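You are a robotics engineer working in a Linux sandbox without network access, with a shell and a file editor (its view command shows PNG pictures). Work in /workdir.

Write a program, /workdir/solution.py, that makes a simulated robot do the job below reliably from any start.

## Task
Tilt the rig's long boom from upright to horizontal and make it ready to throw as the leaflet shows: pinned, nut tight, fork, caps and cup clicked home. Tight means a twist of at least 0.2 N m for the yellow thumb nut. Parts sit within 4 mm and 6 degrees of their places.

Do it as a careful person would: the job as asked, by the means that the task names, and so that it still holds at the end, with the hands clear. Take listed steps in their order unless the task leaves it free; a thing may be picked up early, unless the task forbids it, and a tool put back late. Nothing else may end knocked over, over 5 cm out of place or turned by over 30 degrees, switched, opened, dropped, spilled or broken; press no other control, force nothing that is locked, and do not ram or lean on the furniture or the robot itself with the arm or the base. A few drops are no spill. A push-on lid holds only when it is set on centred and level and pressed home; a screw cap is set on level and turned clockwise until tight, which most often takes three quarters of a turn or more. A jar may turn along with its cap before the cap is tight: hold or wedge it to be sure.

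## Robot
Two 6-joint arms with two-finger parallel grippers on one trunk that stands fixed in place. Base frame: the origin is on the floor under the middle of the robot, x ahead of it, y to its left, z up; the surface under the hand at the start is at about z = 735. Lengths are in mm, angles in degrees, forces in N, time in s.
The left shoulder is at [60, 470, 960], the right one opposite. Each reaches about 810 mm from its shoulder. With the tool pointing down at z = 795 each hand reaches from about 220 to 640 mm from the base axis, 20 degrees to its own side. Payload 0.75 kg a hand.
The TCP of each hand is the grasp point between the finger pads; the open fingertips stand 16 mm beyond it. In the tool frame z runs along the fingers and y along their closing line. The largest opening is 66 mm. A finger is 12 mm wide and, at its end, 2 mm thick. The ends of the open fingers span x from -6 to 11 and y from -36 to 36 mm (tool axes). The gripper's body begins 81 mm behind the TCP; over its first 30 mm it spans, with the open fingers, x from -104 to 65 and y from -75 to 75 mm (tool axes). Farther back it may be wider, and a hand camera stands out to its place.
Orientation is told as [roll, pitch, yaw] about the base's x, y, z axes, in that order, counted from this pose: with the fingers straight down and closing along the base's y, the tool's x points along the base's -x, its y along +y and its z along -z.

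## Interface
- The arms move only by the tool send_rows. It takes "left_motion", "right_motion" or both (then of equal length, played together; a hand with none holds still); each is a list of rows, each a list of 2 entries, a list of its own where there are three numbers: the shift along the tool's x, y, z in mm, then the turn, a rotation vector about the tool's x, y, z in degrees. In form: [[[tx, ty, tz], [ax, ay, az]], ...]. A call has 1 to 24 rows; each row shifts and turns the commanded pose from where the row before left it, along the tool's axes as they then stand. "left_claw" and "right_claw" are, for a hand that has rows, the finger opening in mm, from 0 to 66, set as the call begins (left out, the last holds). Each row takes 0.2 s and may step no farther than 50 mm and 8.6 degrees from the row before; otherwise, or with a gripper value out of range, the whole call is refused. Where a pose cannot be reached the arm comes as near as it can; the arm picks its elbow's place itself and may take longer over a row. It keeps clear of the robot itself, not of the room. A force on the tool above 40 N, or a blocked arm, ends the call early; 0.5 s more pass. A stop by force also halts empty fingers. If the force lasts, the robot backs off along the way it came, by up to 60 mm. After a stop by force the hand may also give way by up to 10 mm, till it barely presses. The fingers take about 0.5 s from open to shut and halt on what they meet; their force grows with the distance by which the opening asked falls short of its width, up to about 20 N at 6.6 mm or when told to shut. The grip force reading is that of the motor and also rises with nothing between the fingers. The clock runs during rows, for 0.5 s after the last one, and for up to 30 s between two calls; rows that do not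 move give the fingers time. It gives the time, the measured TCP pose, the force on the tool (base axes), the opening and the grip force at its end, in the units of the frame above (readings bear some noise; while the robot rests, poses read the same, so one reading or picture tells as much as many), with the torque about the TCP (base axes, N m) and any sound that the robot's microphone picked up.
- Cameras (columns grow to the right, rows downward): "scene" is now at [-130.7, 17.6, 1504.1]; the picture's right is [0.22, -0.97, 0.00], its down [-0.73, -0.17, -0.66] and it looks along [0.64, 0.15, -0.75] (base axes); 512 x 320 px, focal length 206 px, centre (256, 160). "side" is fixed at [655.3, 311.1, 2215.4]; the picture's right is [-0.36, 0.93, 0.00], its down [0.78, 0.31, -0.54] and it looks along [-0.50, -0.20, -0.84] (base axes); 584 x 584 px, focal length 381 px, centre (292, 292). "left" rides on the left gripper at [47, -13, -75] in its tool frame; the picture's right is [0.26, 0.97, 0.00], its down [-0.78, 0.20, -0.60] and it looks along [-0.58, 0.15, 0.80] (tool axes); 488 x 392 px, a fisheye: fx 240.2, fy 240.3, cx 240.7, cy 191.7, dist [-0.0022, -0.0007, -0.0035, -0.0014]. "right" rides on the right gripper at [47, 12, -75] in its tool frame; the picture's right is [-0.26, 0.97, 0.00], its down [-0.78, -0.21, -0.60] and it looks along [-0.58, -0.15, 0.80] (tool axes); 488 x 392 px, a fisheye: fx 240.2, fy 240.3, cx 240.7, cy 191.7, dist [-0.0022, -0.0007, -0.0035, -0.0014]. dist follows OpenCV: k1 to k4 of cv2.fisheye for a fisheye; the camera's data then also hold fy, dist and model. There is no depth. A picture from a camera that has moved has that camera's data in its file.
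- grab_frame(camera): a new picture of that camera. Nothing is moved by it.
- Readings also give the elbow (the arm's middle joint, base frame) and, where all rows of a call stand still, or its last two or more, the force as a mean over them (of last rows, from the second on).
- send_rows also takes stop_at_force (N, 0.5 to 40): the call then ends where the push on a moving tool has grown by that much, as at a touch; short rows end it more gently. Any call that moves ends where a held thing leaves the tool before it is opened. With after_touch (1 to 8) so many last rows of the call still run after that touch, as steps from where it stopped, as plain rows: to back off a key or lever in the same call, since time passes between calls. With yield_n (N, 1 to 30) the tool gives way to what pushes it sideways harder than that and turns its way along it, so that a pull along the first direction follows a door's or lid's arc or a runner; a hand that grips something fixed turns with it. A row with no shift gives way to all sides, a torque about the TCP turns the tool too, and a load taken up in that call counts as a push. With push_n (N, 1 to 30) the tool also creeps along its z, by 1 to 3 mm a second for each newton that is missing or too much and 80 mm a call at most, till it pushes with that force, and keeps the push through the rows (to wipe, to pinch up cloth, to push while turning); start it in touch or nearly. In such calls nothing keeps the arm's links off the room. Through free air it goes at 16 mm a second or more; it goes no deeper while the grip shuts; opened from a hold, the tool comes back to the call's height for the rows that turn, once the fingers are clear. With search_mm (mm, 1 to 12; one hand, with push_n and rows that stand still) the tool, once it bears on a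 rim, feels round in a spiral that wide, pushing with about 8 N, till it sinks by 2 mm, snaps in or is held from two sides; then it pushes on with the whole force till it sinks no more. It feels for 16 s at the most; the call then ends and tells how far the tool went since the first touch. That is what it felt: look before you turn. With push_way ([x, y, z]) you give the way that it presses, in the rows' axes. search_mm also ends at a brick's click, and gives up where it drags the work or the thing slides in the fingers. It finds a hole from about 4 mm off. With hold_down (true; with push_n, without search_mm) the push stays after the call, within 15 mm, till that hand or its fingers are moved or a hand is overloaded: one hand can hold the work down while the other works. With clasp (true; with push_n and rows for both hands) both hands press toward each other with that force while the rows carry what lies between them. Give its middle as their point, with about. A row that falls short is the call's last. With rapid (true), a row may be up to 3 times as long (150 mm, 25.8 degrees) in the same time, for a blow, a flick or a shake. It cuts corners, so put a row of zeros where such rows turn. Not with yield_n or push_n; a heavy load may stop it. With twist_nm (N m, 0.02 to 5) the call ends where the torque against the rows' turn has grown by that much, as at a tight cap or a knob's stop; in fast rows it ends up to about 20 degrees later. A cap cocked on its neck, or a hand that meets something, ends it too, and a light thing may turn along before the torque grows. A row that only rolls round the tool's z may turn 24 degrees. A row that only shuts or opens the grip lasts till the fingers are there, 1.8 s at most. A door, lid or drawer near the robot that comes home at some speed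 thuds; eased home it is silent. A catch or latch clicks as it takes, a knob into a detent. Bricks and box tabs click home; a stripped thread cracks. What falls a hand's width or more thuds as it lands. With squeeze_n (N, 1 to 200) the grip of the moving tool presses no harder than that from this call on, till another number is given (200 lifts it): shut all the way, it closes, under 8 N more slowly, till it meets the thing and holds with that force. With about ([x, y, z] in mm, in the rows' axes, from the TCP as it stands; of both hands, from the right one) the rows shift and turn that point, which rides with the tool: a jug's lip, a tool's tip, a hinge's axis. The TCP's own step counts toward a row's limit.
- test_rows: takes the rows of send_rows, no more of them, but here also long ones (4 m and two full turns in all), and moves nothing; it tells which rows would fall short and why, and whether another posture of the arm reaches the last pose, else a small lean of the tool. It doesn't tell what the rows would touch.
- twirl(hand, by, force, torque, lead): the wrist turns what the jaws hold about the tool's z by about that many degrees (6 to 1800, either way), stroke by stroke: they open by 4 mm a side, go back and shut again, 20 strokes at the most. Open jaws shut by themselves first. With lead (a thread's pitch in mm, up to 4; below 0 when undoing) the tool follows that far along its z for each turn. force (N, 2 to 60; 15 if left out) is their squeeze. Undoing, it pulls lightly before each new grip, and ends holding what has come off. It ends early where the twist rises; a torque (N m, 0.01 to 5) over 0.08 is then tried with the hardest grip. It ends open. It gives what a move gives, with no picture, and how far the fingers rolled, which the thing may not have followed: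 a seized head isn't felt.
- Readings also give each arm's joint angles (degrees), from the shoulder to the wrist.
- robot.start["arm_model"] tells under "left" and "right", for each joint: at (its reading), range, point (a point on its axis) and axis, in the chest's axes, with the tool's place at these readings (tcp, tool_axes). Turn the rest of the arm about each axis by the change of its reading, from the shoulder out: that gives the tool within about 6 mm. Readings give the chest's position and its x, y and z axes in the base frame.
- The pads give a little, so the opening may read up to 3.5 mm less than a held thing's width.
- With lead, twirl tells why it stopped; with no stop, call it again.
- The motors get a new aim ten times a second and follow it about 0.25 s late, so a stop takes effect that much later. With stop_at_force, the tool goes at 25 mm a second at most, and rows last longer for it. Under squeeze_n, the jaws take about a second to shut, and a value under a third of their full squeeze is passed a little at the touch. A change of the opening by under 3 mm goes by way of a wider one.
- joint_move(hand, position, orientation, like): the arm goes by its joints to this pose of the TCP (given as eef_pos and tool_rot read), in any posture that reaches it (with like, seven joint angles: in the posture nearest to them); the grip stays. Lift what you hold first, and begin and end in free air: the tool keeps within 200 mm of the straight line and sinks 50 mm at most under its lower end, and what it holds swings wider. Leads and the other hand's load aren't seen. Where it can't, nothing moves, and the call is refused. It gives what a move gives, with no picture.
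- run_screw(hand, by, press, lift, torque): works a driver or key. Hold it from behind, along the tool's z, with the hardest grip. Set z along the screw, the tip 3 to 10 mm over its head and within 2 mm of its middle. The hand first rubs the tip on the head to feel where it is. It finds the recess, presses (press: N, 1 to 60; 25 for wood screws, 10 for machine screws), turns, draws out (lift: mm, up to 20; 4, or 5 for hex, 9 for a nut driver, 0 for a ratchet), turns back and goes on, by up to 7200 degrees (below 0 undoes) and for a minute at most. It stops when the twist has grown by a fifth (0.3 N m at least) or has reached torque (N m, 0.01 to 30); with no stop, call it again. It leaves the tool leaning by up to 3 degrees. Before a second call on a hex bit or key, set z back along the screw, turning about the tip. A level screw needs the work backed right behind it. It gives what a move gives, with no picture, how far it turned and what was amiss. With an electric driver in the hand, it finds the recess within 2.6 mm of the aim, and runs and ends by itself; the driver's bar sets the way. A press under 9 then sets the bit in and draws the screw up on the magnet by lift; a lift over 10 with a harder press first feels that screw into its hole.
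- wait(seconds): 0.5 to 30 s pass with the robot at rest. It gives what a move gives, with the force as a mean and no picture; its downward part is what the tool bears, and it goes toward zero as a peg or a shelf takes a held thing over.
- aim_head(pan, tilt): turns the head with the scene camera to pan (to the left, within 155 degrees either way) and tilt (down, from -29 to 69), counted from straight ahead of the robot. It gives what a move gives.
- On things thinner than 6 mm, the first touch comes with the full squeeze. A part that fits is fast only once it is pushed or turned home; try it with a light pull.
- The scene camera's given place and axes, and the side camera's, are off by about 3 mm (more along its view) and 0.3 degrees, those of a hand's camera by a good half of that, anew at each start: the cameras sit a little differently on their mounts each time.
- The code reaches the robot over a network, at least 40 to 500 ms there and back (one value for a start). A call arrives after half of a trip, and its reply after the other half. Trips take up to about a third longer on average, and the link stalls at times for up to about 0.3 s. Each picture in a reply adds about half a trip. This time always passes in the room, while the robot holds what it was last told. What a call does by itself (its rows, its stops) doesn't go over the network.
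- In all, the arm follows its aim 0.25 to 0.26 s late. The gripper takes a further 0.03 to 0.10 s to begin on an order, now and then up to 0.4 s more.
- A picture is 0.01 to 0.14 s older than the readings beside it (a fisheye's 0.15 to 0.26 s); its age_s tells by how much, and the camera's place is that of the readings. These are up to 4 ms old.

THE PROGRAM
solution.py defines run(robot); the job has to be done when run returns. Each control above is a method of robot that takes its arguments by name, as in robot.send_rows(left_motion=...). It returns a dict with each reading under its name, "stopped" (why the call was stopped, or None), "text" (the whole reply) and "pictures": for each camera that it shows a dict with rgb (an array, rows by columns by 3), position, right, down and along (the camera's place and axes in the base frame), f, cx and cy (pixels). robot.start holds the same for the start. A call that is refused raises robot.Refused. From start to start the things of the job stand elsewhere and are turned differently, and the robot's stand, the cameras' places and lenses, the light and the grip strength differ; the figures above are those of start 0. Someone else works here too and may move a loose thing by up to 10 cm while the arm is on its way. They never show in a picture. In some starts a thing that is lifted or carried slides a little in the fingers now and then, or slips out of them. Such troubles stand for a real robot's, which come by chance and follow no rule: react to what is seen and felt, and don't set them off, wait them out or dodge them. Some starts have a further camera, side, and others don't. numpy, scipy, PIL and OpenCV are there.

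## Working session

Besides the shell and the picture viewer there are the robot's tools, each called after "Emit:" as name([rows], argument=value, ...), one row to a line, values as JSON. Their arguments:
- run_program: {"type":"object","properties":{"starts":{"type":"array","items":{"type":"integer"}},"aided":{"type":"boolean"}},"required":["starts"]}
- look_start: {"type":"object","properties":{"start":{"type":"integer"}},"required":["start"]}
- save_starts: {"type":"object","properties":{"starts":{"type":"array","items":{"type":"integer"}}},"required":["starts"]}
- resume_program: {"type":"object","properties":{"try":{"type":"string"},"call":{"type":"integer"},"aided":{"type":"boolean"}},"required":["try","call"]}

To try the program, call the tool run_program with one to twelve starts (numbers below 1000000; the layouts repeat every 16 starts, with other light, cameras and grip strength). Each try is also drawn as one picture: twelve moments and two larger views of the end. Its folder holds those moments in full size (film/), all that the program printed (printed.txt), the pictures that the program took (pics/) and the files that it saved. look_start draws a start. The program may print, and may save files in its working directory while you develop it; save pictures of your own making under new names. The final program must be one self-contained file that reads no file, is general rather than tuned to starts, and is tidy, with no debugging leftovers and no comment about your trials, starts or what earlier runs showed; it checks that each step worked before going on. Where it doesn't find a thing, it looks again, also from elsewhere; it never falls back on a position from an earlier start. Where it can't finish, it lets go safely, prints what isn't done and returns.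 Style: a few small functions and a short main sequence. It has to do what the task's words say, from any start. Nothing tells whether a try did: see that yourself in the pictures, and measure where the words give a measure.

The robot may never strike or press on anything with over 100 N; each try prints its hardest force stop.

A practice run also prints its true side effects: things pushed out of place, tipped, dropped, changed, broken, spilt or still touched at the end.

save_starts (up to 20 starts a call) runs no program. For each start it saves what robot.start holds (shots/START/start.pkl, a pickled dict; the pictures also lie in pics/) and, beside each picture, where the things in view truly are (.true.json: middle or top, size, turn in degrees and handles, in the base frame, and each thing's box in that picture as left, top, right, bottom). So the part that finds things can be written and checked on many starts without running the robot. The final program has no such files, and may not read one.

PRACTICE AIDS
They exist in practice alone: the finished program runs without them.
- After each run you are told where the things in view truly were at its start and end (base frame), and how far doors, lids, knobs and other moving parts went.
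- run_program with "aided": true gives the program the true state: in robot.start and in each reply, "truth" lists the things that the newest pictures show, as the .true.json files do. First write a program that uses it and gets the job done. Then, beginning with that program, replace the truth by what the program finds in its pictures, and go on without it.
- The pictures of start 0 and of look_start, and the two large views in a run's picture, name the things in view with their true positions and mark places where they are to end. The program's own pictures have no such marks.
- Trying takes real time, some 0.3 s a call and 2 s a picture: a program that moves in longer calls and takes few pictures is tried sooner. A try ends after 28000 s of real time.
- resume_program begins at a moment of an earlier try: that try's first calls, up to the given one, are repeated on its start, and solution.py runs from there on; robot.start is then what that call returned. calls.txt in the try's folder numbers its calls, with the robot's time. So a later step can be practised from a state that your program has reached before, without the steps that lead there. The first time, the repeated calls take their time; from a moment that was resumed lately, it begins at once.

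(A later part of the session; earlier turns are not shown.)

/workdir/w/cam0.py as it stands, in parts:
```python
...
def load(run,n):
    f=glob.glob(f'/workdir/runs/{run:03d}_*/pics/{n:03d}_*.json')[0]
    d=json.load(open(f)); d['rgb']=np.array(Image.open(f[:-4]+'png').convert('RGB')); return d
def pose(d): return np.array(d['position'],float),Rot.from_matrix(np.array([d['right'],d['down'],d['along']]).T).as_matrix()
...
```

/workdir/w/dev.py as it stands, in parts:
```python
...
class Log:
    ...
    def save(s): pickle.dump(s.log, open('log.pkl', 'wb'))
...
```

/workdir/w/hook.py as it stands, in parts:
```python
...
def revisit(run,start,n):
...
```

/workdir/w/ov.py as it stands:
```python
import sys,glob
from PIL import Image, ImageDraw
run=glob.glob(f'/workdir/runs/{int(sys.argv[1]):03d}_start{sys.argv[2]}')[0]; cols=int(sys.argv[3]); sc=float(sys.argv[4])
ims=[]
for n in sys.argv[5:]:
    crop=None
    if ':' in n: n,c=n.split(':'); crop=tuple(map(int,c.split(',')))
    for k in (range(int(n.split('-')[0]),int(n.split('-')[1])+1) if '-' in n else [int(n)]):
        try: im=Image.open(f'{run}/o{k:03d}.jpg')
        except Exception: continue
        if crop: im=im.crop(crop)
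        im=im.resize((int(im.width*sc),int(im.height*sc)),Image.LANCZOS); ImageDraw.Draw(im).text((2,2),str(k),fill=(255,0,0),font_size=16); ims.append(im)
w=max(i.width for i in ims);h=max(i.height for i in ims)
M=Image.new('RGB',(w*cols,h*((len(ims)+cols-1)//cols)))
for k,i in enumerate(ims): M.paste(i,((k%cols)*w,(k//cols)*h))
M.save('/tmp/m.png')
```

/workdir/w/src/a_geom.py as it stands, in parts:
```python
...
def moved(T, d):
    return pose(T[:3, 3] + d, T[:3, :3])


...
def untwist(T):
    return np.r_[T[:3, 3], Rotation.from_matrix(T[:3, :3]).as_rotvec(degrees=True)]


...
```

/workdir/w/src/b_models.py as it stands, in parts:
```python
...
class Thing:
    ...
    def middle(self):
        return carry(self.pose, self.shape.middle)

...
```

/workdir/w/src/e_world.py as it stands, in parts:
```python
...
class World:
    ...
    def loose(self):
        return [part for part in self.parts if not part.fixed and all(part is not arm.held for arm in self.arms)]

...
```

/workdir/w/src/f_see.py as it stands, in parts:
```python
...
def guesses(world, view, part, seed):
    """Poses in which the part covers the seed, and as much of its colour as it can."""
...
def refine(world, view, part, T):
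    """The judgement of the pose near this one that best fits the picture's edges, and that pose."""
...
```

View /tmp/m.png

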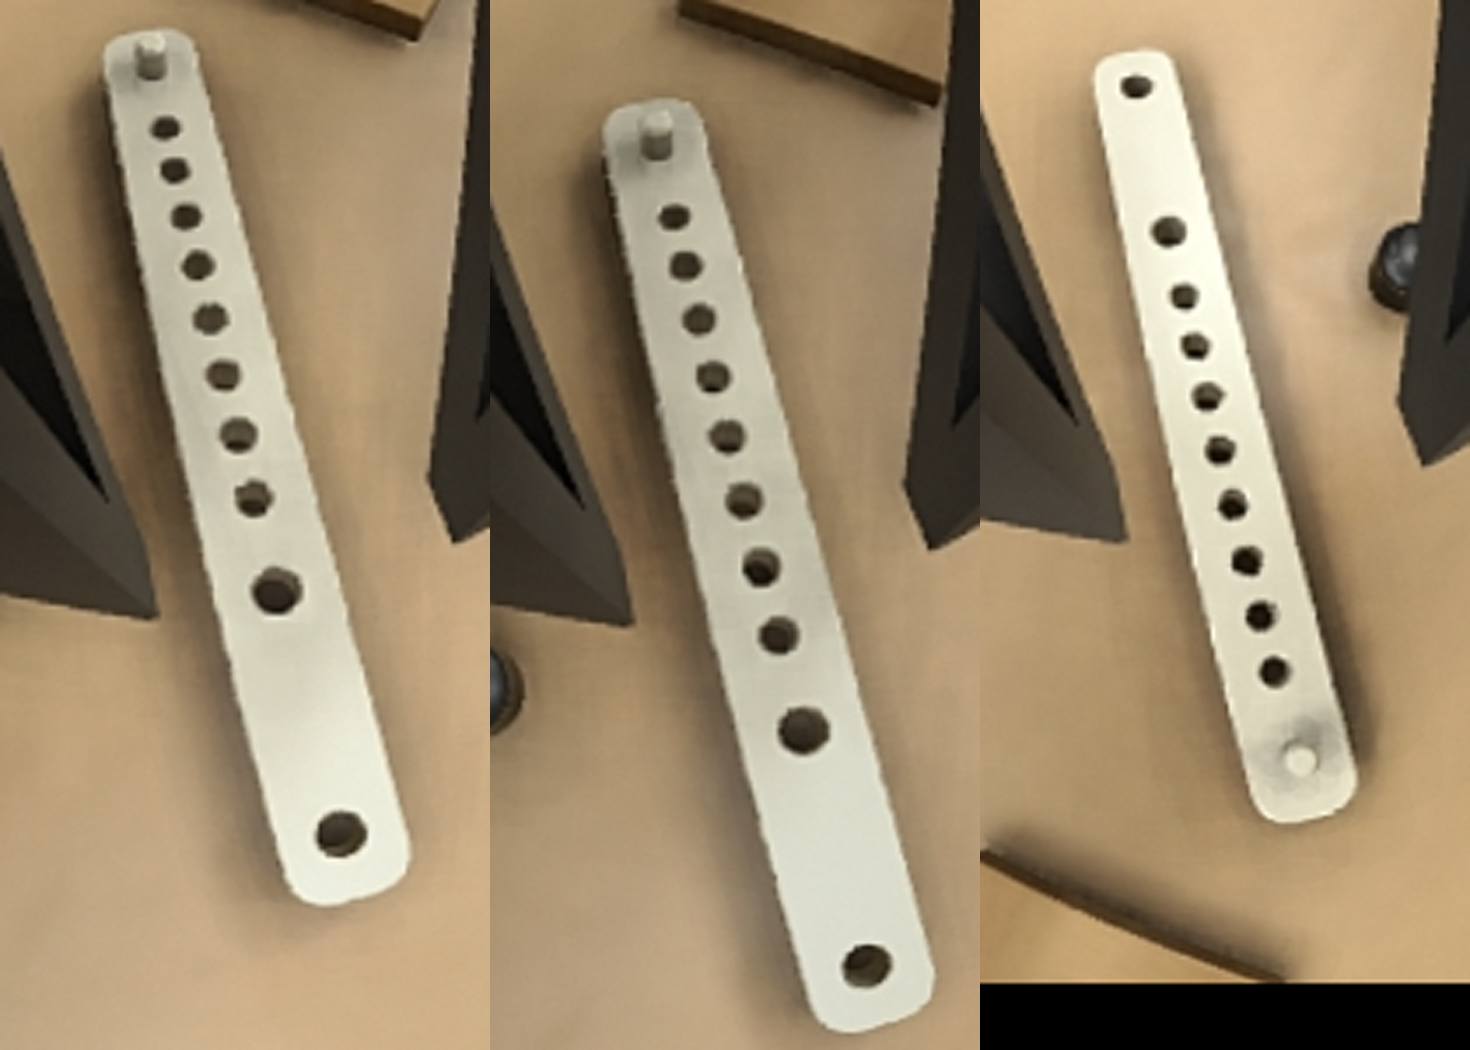

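```bash
cd /workdir/w; cat > /tmp/x.py <<'E'
import hook,numpy as np,cv2,os
from hook import _S as S
for n in (23,24,26):
    W,arm=hook.revisit(31,33,n)
    p=W.parts[2]; b=p.pose.copy()
    print(n,'prior',S.untwist(b).round(1))
    for G in [b]+S.guesses(W,arm.view,p,p.middle()):
        q,sh,ex,T=S.refine(W,arm.view,p,G)
        print('  ',S.untwist(S.inv(b)@G).round(1),'->',S.untwist(S.inv(b)@T).round(1),round(q,2),round(sh,2),round(ex,1),round(W.gap(p.shape, S.moved(T, 2 * S.Z), [o for o in W.loose() if o is p or o.merit < S.CLEAR], 0),1))
E
python - < /tmp/x.py
```

```text
23 prior [327.1 -82.7 735.    0.    0.   38.3]
   [0. 0. 0. 0. 0. 0.] -> [-0.3  0.6  0.   0.   0.   0. ] 0.99 1.0 83.4 0
   [   1.  -148.9    0.    -0.    -0.  -179.3] -> [  -0.2 -149.     0.    -0.    -0.  -180. ] 0.87 1.0 63.4 0
   [-1.2 -3.5  0.   0.   0.   0.1] -> [-0.3  0.6  0.   0.   0.   0. ] 0.99 1.0 83.5 0
   [   0.5 -199.5    0.    -0.    -0.  -179.7] -> [  -0.1 -201.7    0.    -0.    -0.  -179.9] 0.62 1.0 37.4 0
   [   7.5 -158.8    8.8  126.4    1.9 -126.4] -> [   9.6 -158.9    8.8  125.5    3.8 -125.5] 0.16 1.0 -11.0 0
   [-5.4 -7.   8.8  0.2 90.  -0.2] -> [-7.8 -8.6  8.8  0.1 90.  -0.1] 0.38 1.0 13.8 0
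   [-5.4 35.9  8.8 -0.  90.   0. ] -> [-7.7 33.   8.8  0.1 90.  -0.1] 0.27 0.92 6.1 0
   [  -6.6 -152.8    8.8  127.2   -0.2  127.2] -> [  -8.  -151.4    8.8  127.2   -0.1  127.2] 0.43 1.0 15.3 0
   [  0.2 -14.6   8.8   3.5 -90.    3.5] -> [  1.4 -17.4   8.8   2.8 -90.    2.8] 0.14 1.0 -6.7 0
   [  2.  -53.5   8.8   3.5 -90.    3.5] -> [  1.3 -53.8   8.8   3.7 -89.9   3.7] 0.1 1.0 -6.1 0
   [  -1.3 -156.3   10.8 -176.9    1.6   -0. ] -> [  -0.2 -159.4   10.8 -176.9    0.5   -0. ] 0.77 1.0 48.9 0
   [ -1.3 -12.8  10.8  -1.1 179.9  -4.9] -> [ -0.2 -10.7  10.8  -0.4 179.9  -4.9] 0.81 1.0 55.9 0
   [   3.3   35.7   10.8   -2.3 -179.9    4.9] -> [ -0.2  33.6  10.8  -0.5 179.9  -4.9] 0.54 0.91 21.5 0
24 prior [326.5 -82.4 735.    0.    0.   38.4]
   [0. 0. 0. 0. 0. 0.] -> [-0.1  0.   0.   0.   0.   0. ] 0.89 1.0 83.2 0
   [   1.2 -150.8    0.    -0.    -0.  -179.3] -> [  -0.  -152.4    0.    -0.    -0.  -180. ] 0.94 1.0 82.7 0
   [ -0.7 -18.    0.    0.    0.   -1.3] -> [ -0.  -19.9   0.    0.    0.    0. ] 1.0 1.0 89.2 0
   [ 0.7 36.3  0.   0.   0.  -0.2] -> [-0.1 39.7  0.   0.   0.   0.1] 0.59 0.87 39.5 0
   [   7.9 -159.9    8.8  126.4    1.8 -126.4] -> [   9.9 -159.5    8.8  125.6    3.7 -125.6] 0.14 1.0 -14.0 0
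   [-3.  35.3  8.8  0.3 90.  -0.3] -> [-1.5 33.6  8.8 -0.1 90.   0.1] 0.28 0.87 7.3 0
   [-3.9 -7.8  8.8  0.9 90.  -0.9] -> [ -7.5 -10.7   8.8   0.1  90.   -0.1] 0.35 1.0 13.7 0
   [ -10.9 -158.4    8.8  125.3   -4.3  125.3] -> [ -11.5 -159.6    8.8  124.9   -5.1  124.9] 0.11 1.0 -12.6 0
   [ 11.1  43.3   8.8  -1.9 -90.   -1.9] -> [  8.6  43.4   8.8   0.1 -90.    0.1] 0.32 0.81 8.7 0
   [ 10.  -14.6   8.8  -1.8 -90.   -1.8] -> [  8.7 -13.    8.8   0.  -90.    0. ] 0.45 1.0 20.5 0
   [ -1.2 -13.4  10.8  -2.1 179.9  -4.9] -> [  0.1 -11.4  10.8  -0.5 179.9  -4.9] 0.76 1.0 55.8 0
   [   2.1 -170.3   10.8 -176.9   -1.4    0. ] -> [  -0.1 -169.9   10.8 -176.9    0.7   -0. ] 0.76 1.0 50.9 0
   [   2.9   35.3   10.8   -1.6 -179.9    4.9] -> [  0.1  33.4  10.8  -0.4 179.9  -4.9] 0.5 0.89 16.6 0
26 prior [339.  -98.3 735.    0.    0.   38.4]
   [0. 0. 0. 0. 0. 0.] -> [-0.2 -0.   0.   0.   0.   0. ] 0.99 1.0 95.6 0
   [   1.  -122.1    0.    -0.    -0.  -179.2] -> [  -0.2 -122.5    0.    -0.    -0.  -180. ] 0.9 0.98 83.1 0
   [-1.7 15.8  0.   0.   0.   0.4] -> [-0.2 20.   0.   0.   0.   0. ] 1.0 0.98 99.2 0
   [-0.6 54.2  0.   0.   0.  -0.5] -> [-0.2 53.1  0.   0.   0.  -0. ] 0.74 0.83 48.3 0
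   [   5.9 -129.9    8.8 -127.     0.6  127. ] -> [   8.7 -132.6    8.8  127.2    0.1 -127.2] 0.42 1.0 19.4 0
   [-3.5 34.4  8.8  0.5 90.  -0.5] -> [ 0.2 29.9  8.8  2.9 90.  -2.9] 0.1 0.89 -7.9 0
   [   9.5  -83.     8.8  127.3    0.  -127.3] -> [   8.7  -85.9    8.8  127.2    0.1 -127.2] 0.39 0.7 13.5 0
   [  7.   15.2   8.8  -0.4 -90.   -0.4] -> [  8.5  16.6   8.8   0.1 -90.    0.1] 0.46 0.96 21.4 0
   [   0.9 -137.6    8.8 -126.4   -1.8 -126.4] -> [  -1.5 -139.8    8.8 -127.3   -0.1 -127.3] 0.36 1.0 14.4 0
   [  -6.3  -95.1    8.8 -126.4   -1.9 -126.4] -> [ -7.7 -95.6   8.8 127.2  -0.1 127.2] 0.38 0.77 12.2 0
   [  -1.8 -119.2   10.8 -176.9    1.3   -0. ] -> [  -0.1 -121.6   10.8 -176.9    0.6   -0. ] 0.68 0.97 45.5 0
   [ -0.6  37.9  10.8  -0.6 179.9  -4.9] -> [ -0.2  40.8  10.8  -0.7 179.9  -4.9] 0.64 0.86 35.4 0
   [  0.  -14.1  10.8  -0.3 179.9  -4.9] -> [ -0.1 -16.3  10.8  -0.5 179.9  -4.9] 0.55 1.0 33.5 0
```

```bash
cd /workdir/w; f=../runs/031_start68/trace.txt; grep -n '#####\|TROUBLE\|HEARD\|STOP\|pressed' $f | tail -n +11 | cut -c1-170
```

```text
73:##### mount fork
135:  HEARD right ['heard: snap'] None 17.2
137:   pressed True [ 1.  -0.2 -2.1] [1.7, -1.3, 5.0] o 17.2
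143:##### lower_boom
182:##### mount pin
191:  TROUBLE the pin has moved
194:##### mount pin
305:##### mount extension
369:##### mount cap
439:   pressed False [ 0.2  0.6 -3.4] [10.2, -16.1, 23.1] o 14.0
448:##### click_home
527:   pressed False [ 0.1 -0.3  0.2] [9.9, 7.2, 25.9] o 17.4
612:   pressed False [-1.  -0.2 -2.6] [8.1, 4.2, 25.2] o 17.5
618:##### mount cap
669:  HEARD left ['heard: snap'] None 13.5
671:   pressed True [-0.1 -0.1 -1.7] [10.4, -13.6, 6.0] o 13.5
680:##### mount cup
748:  HEARD right ['heard: snap'] None 44.9
750:   pressed True [-0.3  0.  -7.9] [4.8, 6.9, 10.1] o 44.9
763:##### mount disc
814:  STOP left send_rows [-27.  35.  78. -20.  71. -63.] [-3.9, 2.6, 0.8] [-0.05, -0.2, 0.05] stopped in row 2 (left hand): it sank and bears again, or is held from two 
825:##### mount disc
888:##### mount disc
947:##### mount nut
1126:##### tighten
1284:  STOP left send_rows [-34.  28.  80.  -4.  71.   4.] [0.4, 2.2, 2.7] [-0.16, -0.04, -0.42] stopped in row 21 (left hand): the torque grew by the amount asked; the c
1285:  TROUBLE the left arm stopped: stopped in row 21 (left hand): the torque grew by the amount asked; the commanded pose is now the measured one
1310:##### mount ball
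1322:  TROUBLE the ball is not where it was
1325:##### mount ball
1382:##### stand_back
```

```bash
cd /workdir/w; cat src/d_arm.py
```

```text
from c_vision import *


# ---------------------------------------------------------------- the arms

LOW, HIGH = np.array([-120, -100, 17, -166, 13, -166]), np.array([120, 67, 168, 166, 122, 166])
STIFFNESS = np.array([43, 265, 227, 10, 37, 10.4])
STICK = np.array([0.12, 1.1, 0.45, 0.15, 0.18, 0.15])  # how far a joint's command leads before it moves
UPPER, CRANK, FORE, HAND = 300.0, 59.55, 300.0, 199.7
DOWN = np.diag([-1.0, 1.0, -1.0])
# The spread of an arm's errors: joint offsets, its base, the camera's mount, and what is left at one posture.
ERRORS = np.array([0.5, 0.5, 0.5, 2.4, 2, 2.6, 7, 7, 4, 0.35, 0.35, 1, 1.5, 1.5, 2.5, 0.18, 0.18, 0.18, 0.5, 0.5, 0.5, 0.15, 0.15, 0.15])


def spin(k, angles):
    """Turns about axis k, one for each angle."""
    c, s = np.cos(np.asarray(angles) * RAD), np.sin(np.asarray(angles) * RAD)
    R, i, j = np.zeros(c.shape + (3, 3)), (k + 1) % 3, (k + 2) % 3
    R[..., k, k], R[..., i, i], R[..., j, j], R[..., j, i], R[..., i, j] = 1, c, c, s, -s
    return R


def chain(shoulder, a):
    """The tool's pose at these joint angles, and a point on each joint's axis with its direction."""
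    about_z, about_y = spin(2, a), spin(1, a)
    upper = about_z[0] @ about_y[1]
    fore = upper @ about_y[2] @ about_z[3]
    R = fore @ about_y[4] @ about_z[5]
    elbow = shoulder + upper @ (CRANK, 0, UPPER)
    wrist = elbow + fore[:, 2] * FORE
    return (pose(wrist + R[:, 2] * HAND, R), np.array([shoulder, shoulder, elbow, wrist, wrist, wrist]),
            np.array([Z, upper[:, 1], upper[:, 1], fore[:, 2], fore[:, 1], R[:, 2]]))


def solve(shoulder, T):
    """The joint angles for one tool pose or many, elbow up and wrist unflipped; nan beyond the reach."""
    w = T[..., :3, 3] - T[..., :3, 2] * HAND - shoulder
    out, upper, crank = np.hypot(w[..., 0], w[..., 1]), np.hypot(UPPER, CRANK), np.arctan2(CRANK, UPPER)
    cosine = (out ** 2 + w[..., 2] ** 2 - upper ** 2 - FORE ** 2) / (2 * upper * FORE)
    bend = np.arccos(np.where(np.abs(cosine) < 1, cosine, np.nan))
    lift = np.arctan2(out, w[..., 2]) - np.arctan2(FORE * np.sin(bend), upper + FORE * np.cos(bend))
    waist = np.arctan2(w[..., 1], w[..., 0])
    M = np.swapaxes(spin(2, waist / RAD) @ spin(1, (lift + bend) / RAD), -1, -2) @ T[..., :3, :3]
    return np.stack([waist, lift - crank, bend + crank, np.arctan2(M[..., 1, 2], M[..., 0, 2]),
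                     np.arccos(np.clip(M[..., 2, 2], -1, 1)), np.arctan2(M[..., 2, 1], -M[..., 2, 0])], axis=-1) / RAD


def strain(a):
    """How awkward postures are; infinite outside the joints' ranges."""
    over = np.maximum([0, 0, 56, 0, 35, 0] - a, 0) * [0, 0, 1 / 16, 0, 1 / 14, 0]
    over += np.maximum(np.abs(a) - [80, 60, 150, 70, 110, 130], 0) / [30, 30, 20, 80, 20, 40]
    return np.where(np.all((a > LOW) & (a < HIGH), axis=-1), np.sum(over ** 2, axis=-1), np.inf)


class Trouble(Exception):
    """A step did not go as it should."""


class Arm:
    """An arm with its camera. It learns how its readings differ from the truth, and makes up for its joints' friction."""

    def __init__(self, robot, side):
        self.robot, self.side, self.sign = robot, side, -1 if side == "left" else 1
        self.shoulder = np.array([60, -470.0 * self.sign, 960])
        self.error, self.doubt = np.zeros(24), np.diag(ERRORS ** 2)
        self.way, self.trim, self.load = np.zeros(6), np.zeros((2, 6)), 0.0
        self.a = self.command = solve(self.shoulder, self.reported(robot.start))
        self.held, self.hold, self.in_hand, self.gripped = None, None, None, None
        self.sightings, self.snaps, self.pops, self.stops, self.adrift = 0, 0, 0, 0, True
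        self.body = Thing("hand", hand_shape(self.sign, 0))
        self.read(robot.start)
        self.view = View(robot.start["pictures"][side])
        self.mount = inv(self.reported(robot.start)) @ self.view.pose
        self.home = solve(self.shoulder, pose((270, -500 * self.sign, 1010), DOWN))

    def reported(self, reply):
        turned = Rotation.from_euler("xyz", reply[self.side + "_tool_rot"], degrees=True)
        return pose(reply[self.side + "_eef_pos"], turned.as_matrix() @ DOWN)

    def read(self, reply):
        self.reply, self.opening = reply, reply[self.side + "_opening"]
        heard = " ".join(line for line in reply["text"].splitlines() if line.startswith("heard"))
        self.snaps, self.pops = self.snaps + heard.count("snap"), self.pops + heard.count("pop")
        a, kept = solve(self.shoulder, self.reported(reply)), np.ones(24)
        kept[18:] = np.exp(-np.linalg.norm(a - self.a) / 40)
        self.a, self.error = a, self.error * kept
        self.doubt = self.doubt * np.outer(kept, kept) + np.diag((1 - kept ** 2) * ERRORS ** 2)

    def call(self, control, **options):
        try:
            self.read(getattr(self.robot, control)(**options))
        except self.robot.Refused as refusal:
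            raise Trouble(f"the {self.side} arm refused: {refusal}") from refusal

    def base(self, error):
        return shift(450, 0, TABLE) @ twist(error[6:12]) @ shift(-450, 0, -TABLE)

    def tool(self, a=None, error=None):
        """Where the tool truly is at these readings."""
        a, error = self.a if a is None else a, self.error if error is None else error
        return self.base(error) @ chain(self.shoulder, a + error[:6])[0] @ twist(error[18:])

    def lens(self, error=None):
        """The camera's pose in the tool's frame."""
        return self.mount @ twist((self.error if error is None else error)[12:18])

    def angles(self, T):
        """The readings at which the tool truly has this pose, or these poses."""
        return solve(self.shoulder, inv(self.base(self.error)) @ T @ inv(twist(self.error[18:]))) - self.error[:6]

    def learn(self, camera, terms, search, extra=()):
        """Fit the pose camera(error), and further unknowns with these spreads, to a picture; take the result into the errors.

        terms(pose) gives the fit's terms and search(spread) its starts. Returns the amount of edges found and the further unknowns.
        """
        guess = camera(self.error)
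        H = slope(lambda error: small_twist(inv(guess) @ camera(error)), self.error)
        spread = H @ self.doubt @ H.T
        weight = np.linalg.inv(block_diag(spread, *np.square(extra)))
        fits = [fit(terms(lambda x: guess @ twist(x)), weight, start, reaches) for start, reaches in search(spread)]
        x, told, share, amount = max(fits, key=lambda f: f[2] * f[3] - 0.5 * f[0] @ weight @ f[0], default=(0, 0, 0, 0))
        if share < 0.5 or amount < 40 or x @ weight @ x > 60:
            return 0.0, np.zeros(len(extra))
        gain = self.doubt @ H.T @ weight[:6, :6]
        self.error = self.error + gain @ x[:6]
        self.doubt = self.doubt - gain @ (spread - np.linalg.inv(told + weight)[:6, :6]) @ gain.T
        for _ in range(2):
            self.error = self.error + np.diag(ERRORS ** 2) @ H.T @ np.linalg.solve(
                H @ np.diag(ERRORS ** 2) @ H.T, small_twist(inv(camera(self.error)) @ guess @ twist(x)))
        return share * amount, x[6:]

    def learn_mount(self):
        """Find by the fingers' edges how the camera sits on the hand."""
        edges = finger_edges(self.opening)
        self.learn(self.lens, lambda lens: [(self.view, edges, lambda x: inv(lens(x)), lambda x: [])],
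                   lambda spread: [(np.zeros(6), (14, 8, 5, 3, 2))])
        self.aimed()

    def photo(self):
        """A picture taken at rest."""
        for _ in range(5):
            before = self.a
            self.call("wait", seconds=0.5)
            if np.abs(self.a - before).max() < 0.15:
                break
        self.view = View(self.robot.grab_frame(camera=self.side)["pictures"][self.side])
        return self.aimed()

    def aimed(self):
        """The last picture, with the camera's pose and the hand's parts as they are now believed."""
        self.view.pose, back = self.tool() @ self.lens(), inv(self.lens())
        self.view.fingers = [(finger_shape(round(self.opening)), back, 1.0)]
        if self.held:
            self.view.fingers.append((self.held.shape, back @ self.in_hand, 1.0))
        return self.view

    def bend(self, a, force):
        """How far the joints give under a force at the fingertips."""
        T, points, axes = chain(self.shoulder, a)
        return np.cross(axes, carry(T, (PAD, 0, 12)) - points) @ force / 1000 / STIFFNESS / RAD

    def lead(self, a, force=(0, 0, 0)):
        """How far the command must lie ahead of the joints to carry the arm, overcome friction and push with this force."""
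        T, points, axes = chain(self.shoulder, a)
        elbow, wrist, tip = (np.vstack([points[2:4], T[:3, 3]]) - self.shoulder) @ np.cross(axes[1], Z) / 1000
        sag = self.bend(a, np.add(force, Z * 9.81 * self.load)) + [0, -2.05 * (0.89 * elbow + 0.75 * wrist + 0.35 * tip), -0.35, 0, 0, 0]
        friction = np.array([0.15, 0.36 + 0.5 * abs(sag[1]), 0.42, 0.12, 0.18, 0.15])
        return sag + self.way * friction + self.trim[0] * (1 - self.way) / 2 + self.trim[1] * (1 + self.way) / 2

    def rows(self, commands):
        """Rows that lead through these commands, and the command after each row."""
        rows, reached, last = [], [], self.command
        for command in commands:
            step = untwist(inv(chain(self.shoulder, last)[0]) @ chain(self.shoulder, command)[0])
            parts = int(max(np.linalg.norm(step[:3]) / 46, np.linalg.norm(step[3:]) / 8.2)) + 1
            for a in np.linspace(last, command, parts + 1)[1:]:
                step = untwist(inv(chain(self.shoulder, last)[0]) @ chain(self.shoulder, a)[0]).round(4)
                rows.append([step[:3].tolist(), step[3:].tolist()])
                reached.append(last := a)
        return rows, reached

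    def send(self, commands, claw=None, **options):
        rows, reached = self.rows(commands)
        if claw is not None:
            options[self.side + "_claw"] = float(claw)
        for first in range(0, len(rows), 24):
            self.call("send_rows", **{self.side + "_motion": rows[first:first + 24]}, **options)
            self.command = reached[first:first + 24][-1]
            if self.reply["stopped"] or "out of reach" in self.reply["text"]:
                self.command, self.adrift, self.stops = self.a, True, self.stops + 1
                raise Trouble(f"the {self.side} arm stopped: {self.reply['stopped'] or 'out of reach'}")

    def follow(self, path, step=40.0, rest=0, **options):
        """Move through these postures, by at most step a row."""
        stations, ways, path = [], [], [self.a] + list(path)
        if np.isnan(path).any():
            raise Trouble(f"the {self.side} arm does not reach")
        for a, b in zip(path, path[1:]):
            self.way = np.where(np.abs(b - a) > 0.025, np.sign(b - a), self.way)
            move = untwist(inv(self.tool(a)) @ self.tool(b))
            parts = int(max(np.linalg.norm(move[:3]), 5.2 * np.linalg.norm(move[3:]), 4 * np.abs(b - a).max()) / step) + 1
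            stations += list(np.linspace(a, b, parts + 1)[1 if stations else 0:])
            ways += [self.way] * (len(stations) - len(ways))
        commands = []
        for a, self.way in zip(stations, ways):
            commands.append(a + self.lead(a))
        self.send(commands + commands[-1:] * rest, **options)

    def line(self, T, spacing=12.0):
        """Postures along the straight line to this pose."""
        now = self.tool()
        move = untwist(inv(now) @ T)
        shares = np.linspace(0, 1, int(np.linalg.norm(move[:3]) / spacing) + 2)[1:]
        path = self.angles(np.array([now @ twist(move * share) for share in shares]))
        if not np.all((path > LOW - 5) & (path < HIGH + 5)):
            raise Trouble(f"the {self.side} arm does not reach")
        return path

    def miss(self, T, point):
        """By how much a point of the tool has still to move for the tool to have this pose."""
        return carry(T, point) - carry(self.tool(), point)

    def anchor(self):
        """In free air, give the arm its command outright, since a sum of rows drifts."""
        T = chain(self.shoulder, self.command)[0]
        turned = Rotation.from_matrix(T[:3, :3] @ DOWN).as_euler("xyz", degrees=True)
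        with contextlib.suppress(Trouble):
            self.call("joint_move", hand=self.side, position=T[:3, 3].tolist(), orientation=turned.tolist(), like=self.reply[self.side + "_joint angles"])
            self.adrift = False

    def move(self, path, step=10.0, **options):
        """Follow a path in free air, and learn from where the joints come to rest."""
        start = self.a
        self.follow(path, step, rest=2, **options)
        slot, driven = ((self.way > 0).astype(int), range(6)), (path[-1] - start) * self.way > 0.3
        self.trim[slot] = np.clip(self.trim[slot] + 0.6 * driven * (path[-1] - self.a) * (not self.adrift), -1.5, 1.5)

    def nudge(self, point, d, way, wound):
        """Shift the command, without turning it, so that a point of the tool moves by d, above all across the way.

        wound tells how much of its lead each joint has taken up, from -1 to 1; its new value is returned.
        """
        (T, points, axes), aim, before = chain(self.shoulder, self.a), chain(self.shoulder, self.command)[0], self.a
        lever, rate = np.cross(axes, carry(T, point) - points) * RAD, slope(lambda t: solve(self.shoulder, moved(aim, t)), np.zeros(3))
        best, rng = d, np.random.default_rng(0)
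        for spread in (3, 1, 0.3):
            tried = np.vstack([best, best + rng.normal(size=(400, 3)) * spread])
            lead = wound * STICK + tried @ rate.T
            off = (lead - np.clip(lead, -STICK, STICK)) @ lever - d
            off -= 0.6 * np.outer(off @ way, way)
            best = tried[(np.sum(off ** 2, 1) + 0.01 * np.sum((tried - d) ** 2, 1)).argmin()]
        self.send([solve(self.shoulder, moved(aim, best))] * 2)
        went = self.a - before
        return np.where(np.abs(went) > 0.2, np.sign(went), np.clip(wound + (rate @ best - went) / STICK, -1, 1))

    def borne(self):
        """How hard the tool is pushed upward, friction in the joints included."""
        return self.reply[self.side + "_wrist_force"][2] + 9.81 * self.load

    def glide(self, T, point, way, stages, most=7.0):
        """Slide a point of the tool along its line to pose T, or till something clicks. Returns False if it is held back with the most force allowed.

        A stage tells how far short of T it ends, how near the line the point must be by then, and the longest step.
        """
        slack, waits, wound, snaps = 0.0, 0, 0.9 * self.way, self.snaps
        for short, within, pace in stages:
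            while self.snaps == snaps:
                miss = self.miss(T, point)
                ahead, aside = miss @ way - short, miss - way * (miss @ way)
                off, free = np.linalg.norm(aside), slack < max(most - 1, 6) and self.borne() < max(most - 2.5, 4.5)
                waiting = off > within + 0.3 * max(ahead, 0) and ahead > -1.5 and free and waits < 8
                if ahead < 0.5 and not waiting:
                    break
                if slack > (1.2 if self.borne() > most else 2 * most):
                    return False
                waits += waiting
                step = 0.3 if waiting else np.clip(0.6 * ahead, 1.5, pace)
                wound = self.nudge(point, way * step + aside * 0.8 * free * min(1, 3 / max(off, 0.1)), way, wound)
                gained = (miss - self.miss(T, point)) @ way
                slack = 0.0 if gained > max(0.6 * step, 0.3) else max(slack + step - max(gained, 0), 0)
        return True

    def press(self, way):
        """Push straight along this way, harder and harder, till something clicks. Returns whether it did.

        The shoulder and the elbow stick most, so they are urged on by as much as they fall behind the line.
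        """
        start, snaps, urge = self.tool(), self.snaps, np.zeros(6)
        onward = self.angles(moved(start, way)) - self.a
        self.way = np.where(np.abs(onward) > 0.015, np.sign(onward), self.way)
        for force in np.r_[2.5:13:1.3, 13, 13]:
            a = self.angles(moved(start, way * (0.3 - self.miss(start, PADS[:3, 3]) @ way)))
            urge = np.clip(urge + (a - self.a) * self.way * [0, 0.9, 0.5, 0, 0, 0], 0, 1.5)
            self.send([a + self.lead(a, force * way) + urge * self.way] * 2)
            if self.snaps > snaps:
                return True
        return False

    def relax(self, force=(0, 0, 0)):
        """Stop pushing on what the tool touches, or push with only this force."""
        self.way = np.zeros(6)
        aim = self.a + self.lead(self.a, force)
        self.send([(self.command + aim) / 2, aim, aim])

    def seek(self, way):
        """Feel round on a rim for the hole in it. Returns whether the held thing sank into that."""
        along = way @ chain(self.shoulder, self.command)[0][:3, :3]
        self.call("send_rows", **{self.side + "_motion": [[[0, 0, 0], [0, 0, 0]]] * 2}, push_n=3, push_way=along.tolist(), search_mm=4)
        self.command, self.adrift = self.a, True
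        return self.reply["stopped"] is not None

    def withdraw(self, d):
        self.follow(self.line(moved(self.tool(), d)), 8, rest=2)

    def wring(self):
        """Wind the wrist on in small steps for as long as the held thing resists. Returns the greatest twist, in N m."""
        twists = []
        while len(twists) < 2 or (max(twists) > 0.12 and len(twists) < 9):
            self.send([self.command + [0, 0, 0, 0, 0, 3]] * 2)
            twists.append(-np.dot(self.reply[self.side + "_wrist_torque"], self.tool()[:3, 2]))
        return max(twists)

    def lost_hold(self):
        return self.opening < self.held.holds[1][self.hold] - 5
```

```bash
cd /workdir/w; f=../runs/031_start68/trace.txt; sed -n '395,480p' $f | grep -v '^ locate' | cut -c1-170; python - <<'E'
import pickle
L=pickle.load(open('/workdir/runs/031_start68/log.pkl','rb'))
for i,l in enumerate(L):
    t=l[2].get('text','')
    if 'heard' in t or 'snap' in t: print(i,l[0],[x for x in t.split('\n') if 'heard' in x or 'snap' in x])
E
```

```text
look left  3.4s [ -43.   46.   55.  -28.   59. -122.] 
 feel 37 [ 0.4  0.1  0.4 -0.2  0.6 -0.1] 8/259 8/264 
   mv [-0.1  0.8  3.7] miss [-0.4  0.3 -1.5] dq [ 0.01  0.07  0.15 -0.09 -0.03 -0.08] [-1 -1 -1  1  1 -1] F [-0.2, 0.9, -5.1] o 13.7
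   mv [ -0.4   0.3 -13.5] miss [0.9 0.5 1.3] dq [ 0.07 -0.1  -0.06  0.1   0.07 -0.35] [-1  1  1 -1 -1  1] F [-1.1, 1.1, 1.9] o 13.7
look left  3.9s [ -43.   46.   56.  -28.   57. -122.] 
 feel 38 [ 0.5  0.2  0.3 -0.3  0.4 -0.2] 7/264 7/264 
< line_up  17s
> lead_in
  glide 9.8 [  1.2   0.3 -16.4] rot [ 0.2  0.3 -0.2]
    n [ 0.9  0.3 -3. ] [  0.7  -1.2 -10.6] 1
    n [ 0.6 -1.  -0.3] [ -0.4   0.1 -12.4] -0
    n [-0.3  0.1 -1.6] [ -0.3   0.1 -10.9] 1
    n [-0.2  0.  -1.5] [ -0.9   0.5 -10. ] 1
    n [-0.7  0.4 -0.3] [-0.5 -0.  -9.9] -1
    n [-0.4 -0.  -0.3] [ -0.7  -0.  -10. ] -1
    n [-0.5 -0.  -0.3] [-0.6 -0.5 -9.9] 2
    n [-0.4 -0.4 -0.3] [-0.3 -0.6 -9.7] 2
    n [-0.3 -0.5 -0.3] [ 0.3 -0.7 -7. ] 2
    n [ 0.2 -0.6 -1.5] [ 0.7 -0.2 -6. ] 2
    n [ 0.5 -0.2 -1.5] [ 0.7 -0.  -4.8] 2
    n [ 0.5 -0.  -0.3] [ 0.5 -0.  -4.4] 2
  glide -> True
  glide 2 [-0.   0.  -4.4] rot [0.6 0.8 0.1]
    n [-0.   0.  -1.5] [ 0.1  0.1 -4.1] 2
    n [ 0.1  0.1 -1.5] [ 0.1  0.1 -4. ] 2
    n [ 0.1  0.1 -1.5] [ 0.   0.3 -4. ] 2
    n [ 0.   0.3 -1.5] [ 0.   0.6 -4.2] 1
    n [ 0.   0.5 -1.5] [-0.3  0.8 -3.4] 2
    n [-0.   0.  -1.5] [ 0.1  0.7 -0.9] 3
  glide -> True
< lead_in True 27s
  press from [ 0.1  0.7 -0.9] [5.4, -4.4, 2.5] [ -43.   48.   57.  -28.   56. -121.] [-1.  1.  1. -1. -1.  1.]
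    s [-0.1  0.6 -1.3] [-2  1  7]
    s [ 0.1  0.5 -1.6] [ 4 -4 10]
    s [ 0.4  0.2 -2.3] [ 3 -6  8]
    s [ 0.5  0.3 -2.5] [-2 -1 13]
    s [ 0.5  0.3 -2.6] [  9 -11  15]
    s [ 0.5  0.6 -2.9] [  7 -11  16]
    s [ 0.5  0.7 -3.1] [ 1 -7 16]
    s [ 0.5  0.8 -3.2] [  2 -10  19]
    s [ 0.5  0.8 -3.4] [ 10 -16  22]
    s [ 0.4  0.9 -3.6] [ 10 -16  24]
    s [ 0.4  0.9 -3.7] [ 10 -16  23]
   pressed False [ 0.2  0.6 -3.4] [10.2, -16.1, 23.1] o 14.0
> let_go
   relax [-0.1  0.2  1.2] [-6.3, 5.9, -1.7] o 14.0
   mv [-1.3 20.4 40.1] miss [ 0.3  0.1 -0.2] dq [ 0.04  0.15 -0.24 -0.03  0.22  0.16] [ 1 -1  1  1  1  1] F [9.8, -11.1, -0.9] o 25.9
< let_go None 7s
look left 39 3.0s [ -43.   41.   60.  -25.   58. -121.] 
 refit cap [-0.  -0.2 -0.4 -0.3  0.3 -0. ] 0.72 1.00 7
== end True t 642 call 338 tilt -0.1
##### click_home
> pinch
> reach_for
   mv [-55.7 -33.6 -49.2] miss [-0.6 -1.3  1. ] dq [-0.1   0.06 -0.12  0.26  0.09  0.03] [-1  1  1  1  1  1] F [0.8, -1.8, 2.8] o 51.9
   anchor [-0.2  0.2 -0.4] 
look left 40 4.1s [-73.  55.  74.  88.  70. -36.] 
   mv [27.6 -1.9 -3.1] miss [ 0.2 -0.1  0.2] dq [ 0.01  0.04  0.06  0.3   0.04 -0.03] [ 1  1 -1  1 -1  1] F [-4.4, 10.3, 3.9] o 51.9
look left 41 3.2s [-70.  57.  70.  90.  68. -35.] 
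   mv [13.8  0.4 -2.3] miss [ 0.5 -0.1  1.2] dq [ 0.06 -0.12  0.18  0.4  -0.06 -0.1 ] [ 1  1 -1  1 -1  1] F [-4.7, 10.4, 4.3] o 51.9
  glide 0 [ 8.4 -0.1 -0.1] rot [-0.2 -0.2  0.1]
    n [ 3.1 -0.1  0.5] [ 4.6 -0.2 -0. ] 4
    n [ 2.8 -0.2  0.1] [ 2.   0.7 -0.7] 4
    n [ 1.4  0.5 -0.6] [0.3 0.5 0.7] 4
  glide -> True
< reach_for None 24s
> grip
< grip None 8s
> let_go
   relax [0.  0.1 0.1] [-4.0, 6.4, 0.5] o 36.4
   mv [-44.3  -0.2   7.9] miss [-0.1 -1.3  0. ] dq [-0.04  0.14 -0.01  0.53 -0.05 -0.03] [-1 -1  1 -1  1 -1] F [0.5, 1.5, -2.5] o 52.1
< let_go None 6s
< pinch None 42s
> pinch
> reach_for
   mv [-5.2  0.1  1.9] miss [-0.5  1.1 -1.1] dq [-0.03 -0.01  0.47  0.36  0.08 -0.47] [-1 -1  1  1  1 -1] F [3.7, -9.3, -5.0] o 52.1
   anchor [-0.2  0.1  0.2] 
look left 42 2.7s [-73.  55.  73.  88.  70. -35.] 
   mv [27.6  1.2 -6.4] miss [-0.2  0.9 -1.1] dq [-0.02  0.12 -0.11 -0.33  0.18  0.21] [ 1  1 -1  1 -1  1] F [-4.1, 9.6, 4.0] o 52.1
look left 43 2.5s [-70.  57.  70.  91.  68. -35.] 
105 send_rows ['heard: snap']
509 send_rows ['heard: snap']
567 send_rows ['heard: snap']
```

```bash
cd /workdir/runs/031_start68; ls | grep -v '^o\|^cp_\|^shot'; grep -n -B3 -A3 '< pinch' trace.txt | grep relax; echo; grep -h -A2 '^< grip' ../0[23]*/trace.txt | grep relax | awk '{print $NF}' | awk '$1>33 && $1<41' | tr '\n' ' '; echo; for f in ../0[23]*/trace.txt; do awk -v f=$f '/> pinch/{p=1;h=""} p&&/HEARD/{h="SNAP"} p&&/relax/{o=$NF} /< pinch/{print f,o,h;p=0}' $f; done; sed -n '640,680p' trace.txt | cut -c1-150
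```

```text
calls.txt
film.png
log.pkl
printed.txt
solution.py
trace.txt
468-   relax [0.  0.1 0.1] [-4.0, 6.4, 0.5] o 36.4
491-   relax [0. 0. 0.] [0.9, -3.0, -1.5] o 36.1
553-   relax [0.1 0.  0.1] [-2.0, 3.2, -0.3] o 36.4
576-   relax [0.1 0.  0.2] [-2.8, 4.1, 0.9] o 36.1

36.4 36.5 37.6 38.3 35.9 36.3 36.4 36.2 35.9 35.8 36.0 35.7 36.5 36.3 35.8 36.9 36.2 35.3 36.8 36.3 35.7 36.7 36.4 35.3 36.5 36.7 35.5 36.3 36.6 36.5 36.0 36.1 36.0 36.4 36.5 36.3 36.1 35.9 36.0 36.1 36.2 36.3 36.6 36.0 36.4 36.1 36.4 36.1 35.8 36.3 
../027_start18/trace.txt 35.6 SNAP
../027_start18/trace.txt 36.7 SNAP
../027_start18/trace.txt snap SNAP
../027_start18/trace.txt 36.0 SNAP
../027_start18/trace.txt 36.2 SNAP
../027_start18/trace.txt 36.3 SNAP
../027_start18/trace.txt 36.1 SNAP
../027_start18/trace.txt 36.8 SNAP
../027_start18/trace.txt 36.0 SNAP
../027_start18/trace.txt 36.0 SNAP
../027_start18/trace.txt 31.2 
../027_start18/trace.txt 32.1 
../027_start21/trace.txt 32.5 SNAP
../027_start21/trace.txt 36.5 SNAP
../027_start21/trace.txt 36.4 SNAP
../027_start21/trace.txt 32.3 SNAP
../027_start23/trace.txt 32.7 SNAP
../027_start23/trace.txt 36.3 SNAP
../027_start23/trace.txt 35.9 SNAP
../027_start23/trace.txt 31.2 
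../027_start30/trace.txt 36.3 SNAP
../027_start30/trace.txt 36.1 SNAP
../028_start22/trace.txt 35.8 
../028_start22/trace.txt 36.9 SNAP
../028_start22/trace.txt 35.3 
../028_start22/trace.txt 36.8 SNAP
../028_start22/trace.txt 35.7 
../028_start22/trace.txt 36.7 SNAP
../028_start22/trace.txt 35.3 SNAP
../028_start22/trace.txt 36.5 SNAP
../028_start22/trace.txt 35.5 
../028_start22/trace.txt 36.3 SNAP
../031_start68/trace.txt 36.4 
../031_start68/trace.txt 36.1 
../031_start68/trace.txt 36.4 
../031_start68/trace.txt 36.1 
   mv [ 185.7 -229.3  113.7] miss [ 0.1 -0.  -1.5] dq [-0.06 -0.01  0.31  0.16 -0.42  0.03] [ 1  1 -1 -1  1  1] F [-10.6, 11.3, -1.5] o 13.5
   anchor [ 0.1 -0.1  0.1] 
> line_up
 locate 53 [-0.2  0.  -0.  -0.1  0.   0. ] tilt -0.08
look left  2.9s [ -48.   48.   51.  -19.   54. -145.] 
 feel 54 [-0.1  0.   0.2 -0.   0.7 -0. ] 8/305 8/305 
   mv [-0.3 -0.2  0.9] miss [-0.2  0.4 -0. ] dq [ 0.02 -0.08  0.15 -0.06 -0.02  0.16] [-1  1 -1  1  1 -1] F [-3.9, 5.4, 0.8] o 13.5
   mv [ -0.2   0.4 -12. ] miss [ 1.2 -0.1 -1.4] dq [ 0.14  0.33 -0.34 -0.26  0.07  0.37] [-1  1  1 -1 -1  1] F [2.7, -2.1, 2.7] o 13.5
 locate 56 [-0.   0.   0.1  0.  -0.  -0. ] tilt -0.08
look left  7.4s [ -48.   48.   52.  -19.   53. -146.] 
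 feel 55 [-0.   0.1  0.1 -0.4  0.8 -0.2] 8/323 8/324 
< line_up  19s
> lead_in
  glide 9.8 [  2.3  -0.4 -17.6] rot [0.2 0.1 0.4]
    n [ 1.8 -0.3 -3. ] [  1.1   0.  -13.2] 3
    n [ 0.9 -0.  -2.1] [ 1.3 -0.4 -8.4] 1
    n [ 1.  -0.4 -0.3] [ 0.8  0.  -8.4] 2
    n [ 0.6  0.  -0.3] [ 1.  -0.3 -7.7] 2
    n [ 0.8 -0.2 -1.5] [ 0.6  0.3 -6.8] 3
    n [ 0.5  0.3 -1.5] [ 0.5 -0.2 -5.1] 2
  glide -> True
  glide 2 [-0.   0.  -5.1] rot [ 0.7 -0.  -0.2]
    n [-0.   0.  -1.9] [-0.5  0.7 -2.8] 3
    n [-0.4  0.6 -1.5] [-0.1  0.1 -1.1] 3
  glide -> True
< lead_in True 13s
  press from [-0.1  0.1 -1.1] [3.5, -4.3, 3.1] [ -48.   50.   52.  -20.   51. -144.] [-1.  1.  1. -1. -1.  1.]
    s [-0.2 -0.1 -0.9] [ 5 -6  6]
    s [-0.1 -0.3 -1.3] [  9 -10   9]
  HEARD left ['heard: snap'] None 13.5
    s [-0.1 -0.  -1.7] [ 10 -14   6] heard: snap
   pressed True [-0.1 -0.1 -1.7] [10.4, -13.6, 6.0] o 13.5
> let_go
   relax [ 0.3 -0.   0.1] [4.8, -3.9, 1.4] o 13.5
   mv [-6.  20.9 39.4] miss [-1.6  1.3 -2. ] dq [-0.05 -0.13  0.49  0.06  0.02 -0.01] [ 1 -1  1 -1  1  1] F [10.2, -11.2, -1.2] o 25.7
< let_go None 6s
 locate 113 [ 0.2  0.2  0.2 -0.   0.  -0.1] tilt -0.11
look left 56 2.6s [ -47.   43.   58.  -19.   52. -143.] 
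 refit extension [ 0.2  1.  -0.4  0.5  0.4 -1.2] 1.10 0.87 77
== end True t 975 call 514 tilt -0.1
##### mount cup
```

```bash
cd /workdir/w; grep -n '^look\|#####' ../runs/031_start68/trace.txt | sed -n '/mount cap/,/mount disc/p' | cut -c1-80 | head -40; python ov.py 31 68 3 0.7 39 41 43 51 52 53
```

```text
369:##### mount cap
377:look left 35 4.0s [-67.  50.  67.  31.  54.  97.] cap* 1.00:0
380:look left 36 3.0s [-65.  52.  69.  32.  48. 101.] cap* 1.00:0
395:look left  3.4s [ -43.   46.   55.  -28.   59. -122.] 
400:look left  3.9s [ -43.   46.   56.  -28.   57. -122.] 
445:look left 39 3.0s [ -43.   41.   60.  -25.   58. -121.] 
448:##### click_home
454:look left 40 4.1s [-73.  55.  74.  88.  70. -36.] 
457:look left 41 3.2s [-70.  57.  70.  90.  68. -35.] 
477:look left 42 2.7s [-73.  55.  73.  88.  70. -35.] 
480:look left 43 2.5s [-70.  57.  70.  91.  68. -35.] 
501:look right 44 3.2s [ 70.  53.  70. -73.  59. -70.] 
504:look right 45 3.5s [ 68.  57.  66. -74.  57. -71.] 
539:look left 46 2.8s [-73.  55.  73.  89.  70. -36.] 
542:look left 47 3.0s [-70.  57.  70.  90.  68. -35.] 
562:look left 48 2.8s [-73.  55.  74.  89.  70. -36.] 
565:look left 49 3.2s [-70.  57.  70.  90.  67. -35.] 
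586:look right 50 3.1s [ 70.  54.  70. -73.  59. -71.] 
589:look right 51 3.1s [ 68.  57.  66. -74.  57. -72.] 
618:##### mount cap
626:look left 52 2.7s [-34.  27. 114. -39.  54. -44.] cap* 0.91:0 cup* 1.00:1 di
629:look left 53 3.5s [-36.  30. 116. -42.  50. -42.] cap* 0.88:0 cup* 0.76:1 di
644:look left  2.9s [ -48.   48.   51.  -19.   54. -145.] 
649:look left  7.4s [ -48.   48.   52.  -19.   53. -146.] 
677:look left 56 2.6s [ -47.   43.   58.  -19.   52. -143.] 
680:##### mount cup
688:look right 57 3.3s [ 59.  46.  77.  22.  32. 137.] cup* 0.69:0 dis 0.74:1 nu
691:look right 58 5.0s [ 60.  50.  72.  20.  31. 140.] cup* 0.84:0 dis 0.74:1 nu
709:look left 59 3.8s [-73.  55.  73.  89.  70. -35.] 
712:look left 60 3.7s [-70.  57.  70.  90.  68. -34.] 
726:look right  6.1s [27. 40. 66. 28. 84. 64.] 
732:look right  3.5s [27. 39. 69. 28. 81. 62.] 
763:##### mount disc
```

```bash
cd /workdir/w; python - <<'E'
from PIL import Image
import numpy as np
ims=[np.array(Image.open(f'/workdir/runs/031_start68/o{n:03d}.jpg'))[150:650,200:800] for n in (41,49,59,60)]
Image.fromarray(np.vstack([np.hstack(ims[:2]),np.hstack(ims[2:])])).resize((1680,1400)).save('/tmp/m.png')
E
cat /workdir/runs/031_start68/printed.txt; sed -n '318,340p' /workdir/runs/031_start68/calls.txt | cut -c1-150
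```

```text
Mishap: the pin has moved.
Mishap: the ball is not where it was.
Not done: hear every part click home.
318 618.8 s send_rows
319 619.9 s send_rows
320 621.0 s send_rows
321 622.1 s send_rows
322 623.2 s send_rows
323 624.3 s send_rows
324 625.4 s send_rows
325 626.5 s send_rows
326 627.5 s send_rows
327 628.6 s send_rows
328 629.7 s send_rows
329 630.8 s send_rows
330 631.9 s send_rows
331 633.0 s send_rows
332 634.1 s send_rows
333 635.1 s send_rows
334 636.4 s send_rows
335 638.1 s send_rows
336 641.0 s send_rows
337 642.2 s wait
338 642.4 s grab_frame
339 649.9 s send_rows
340 653.1 s send_rows
```

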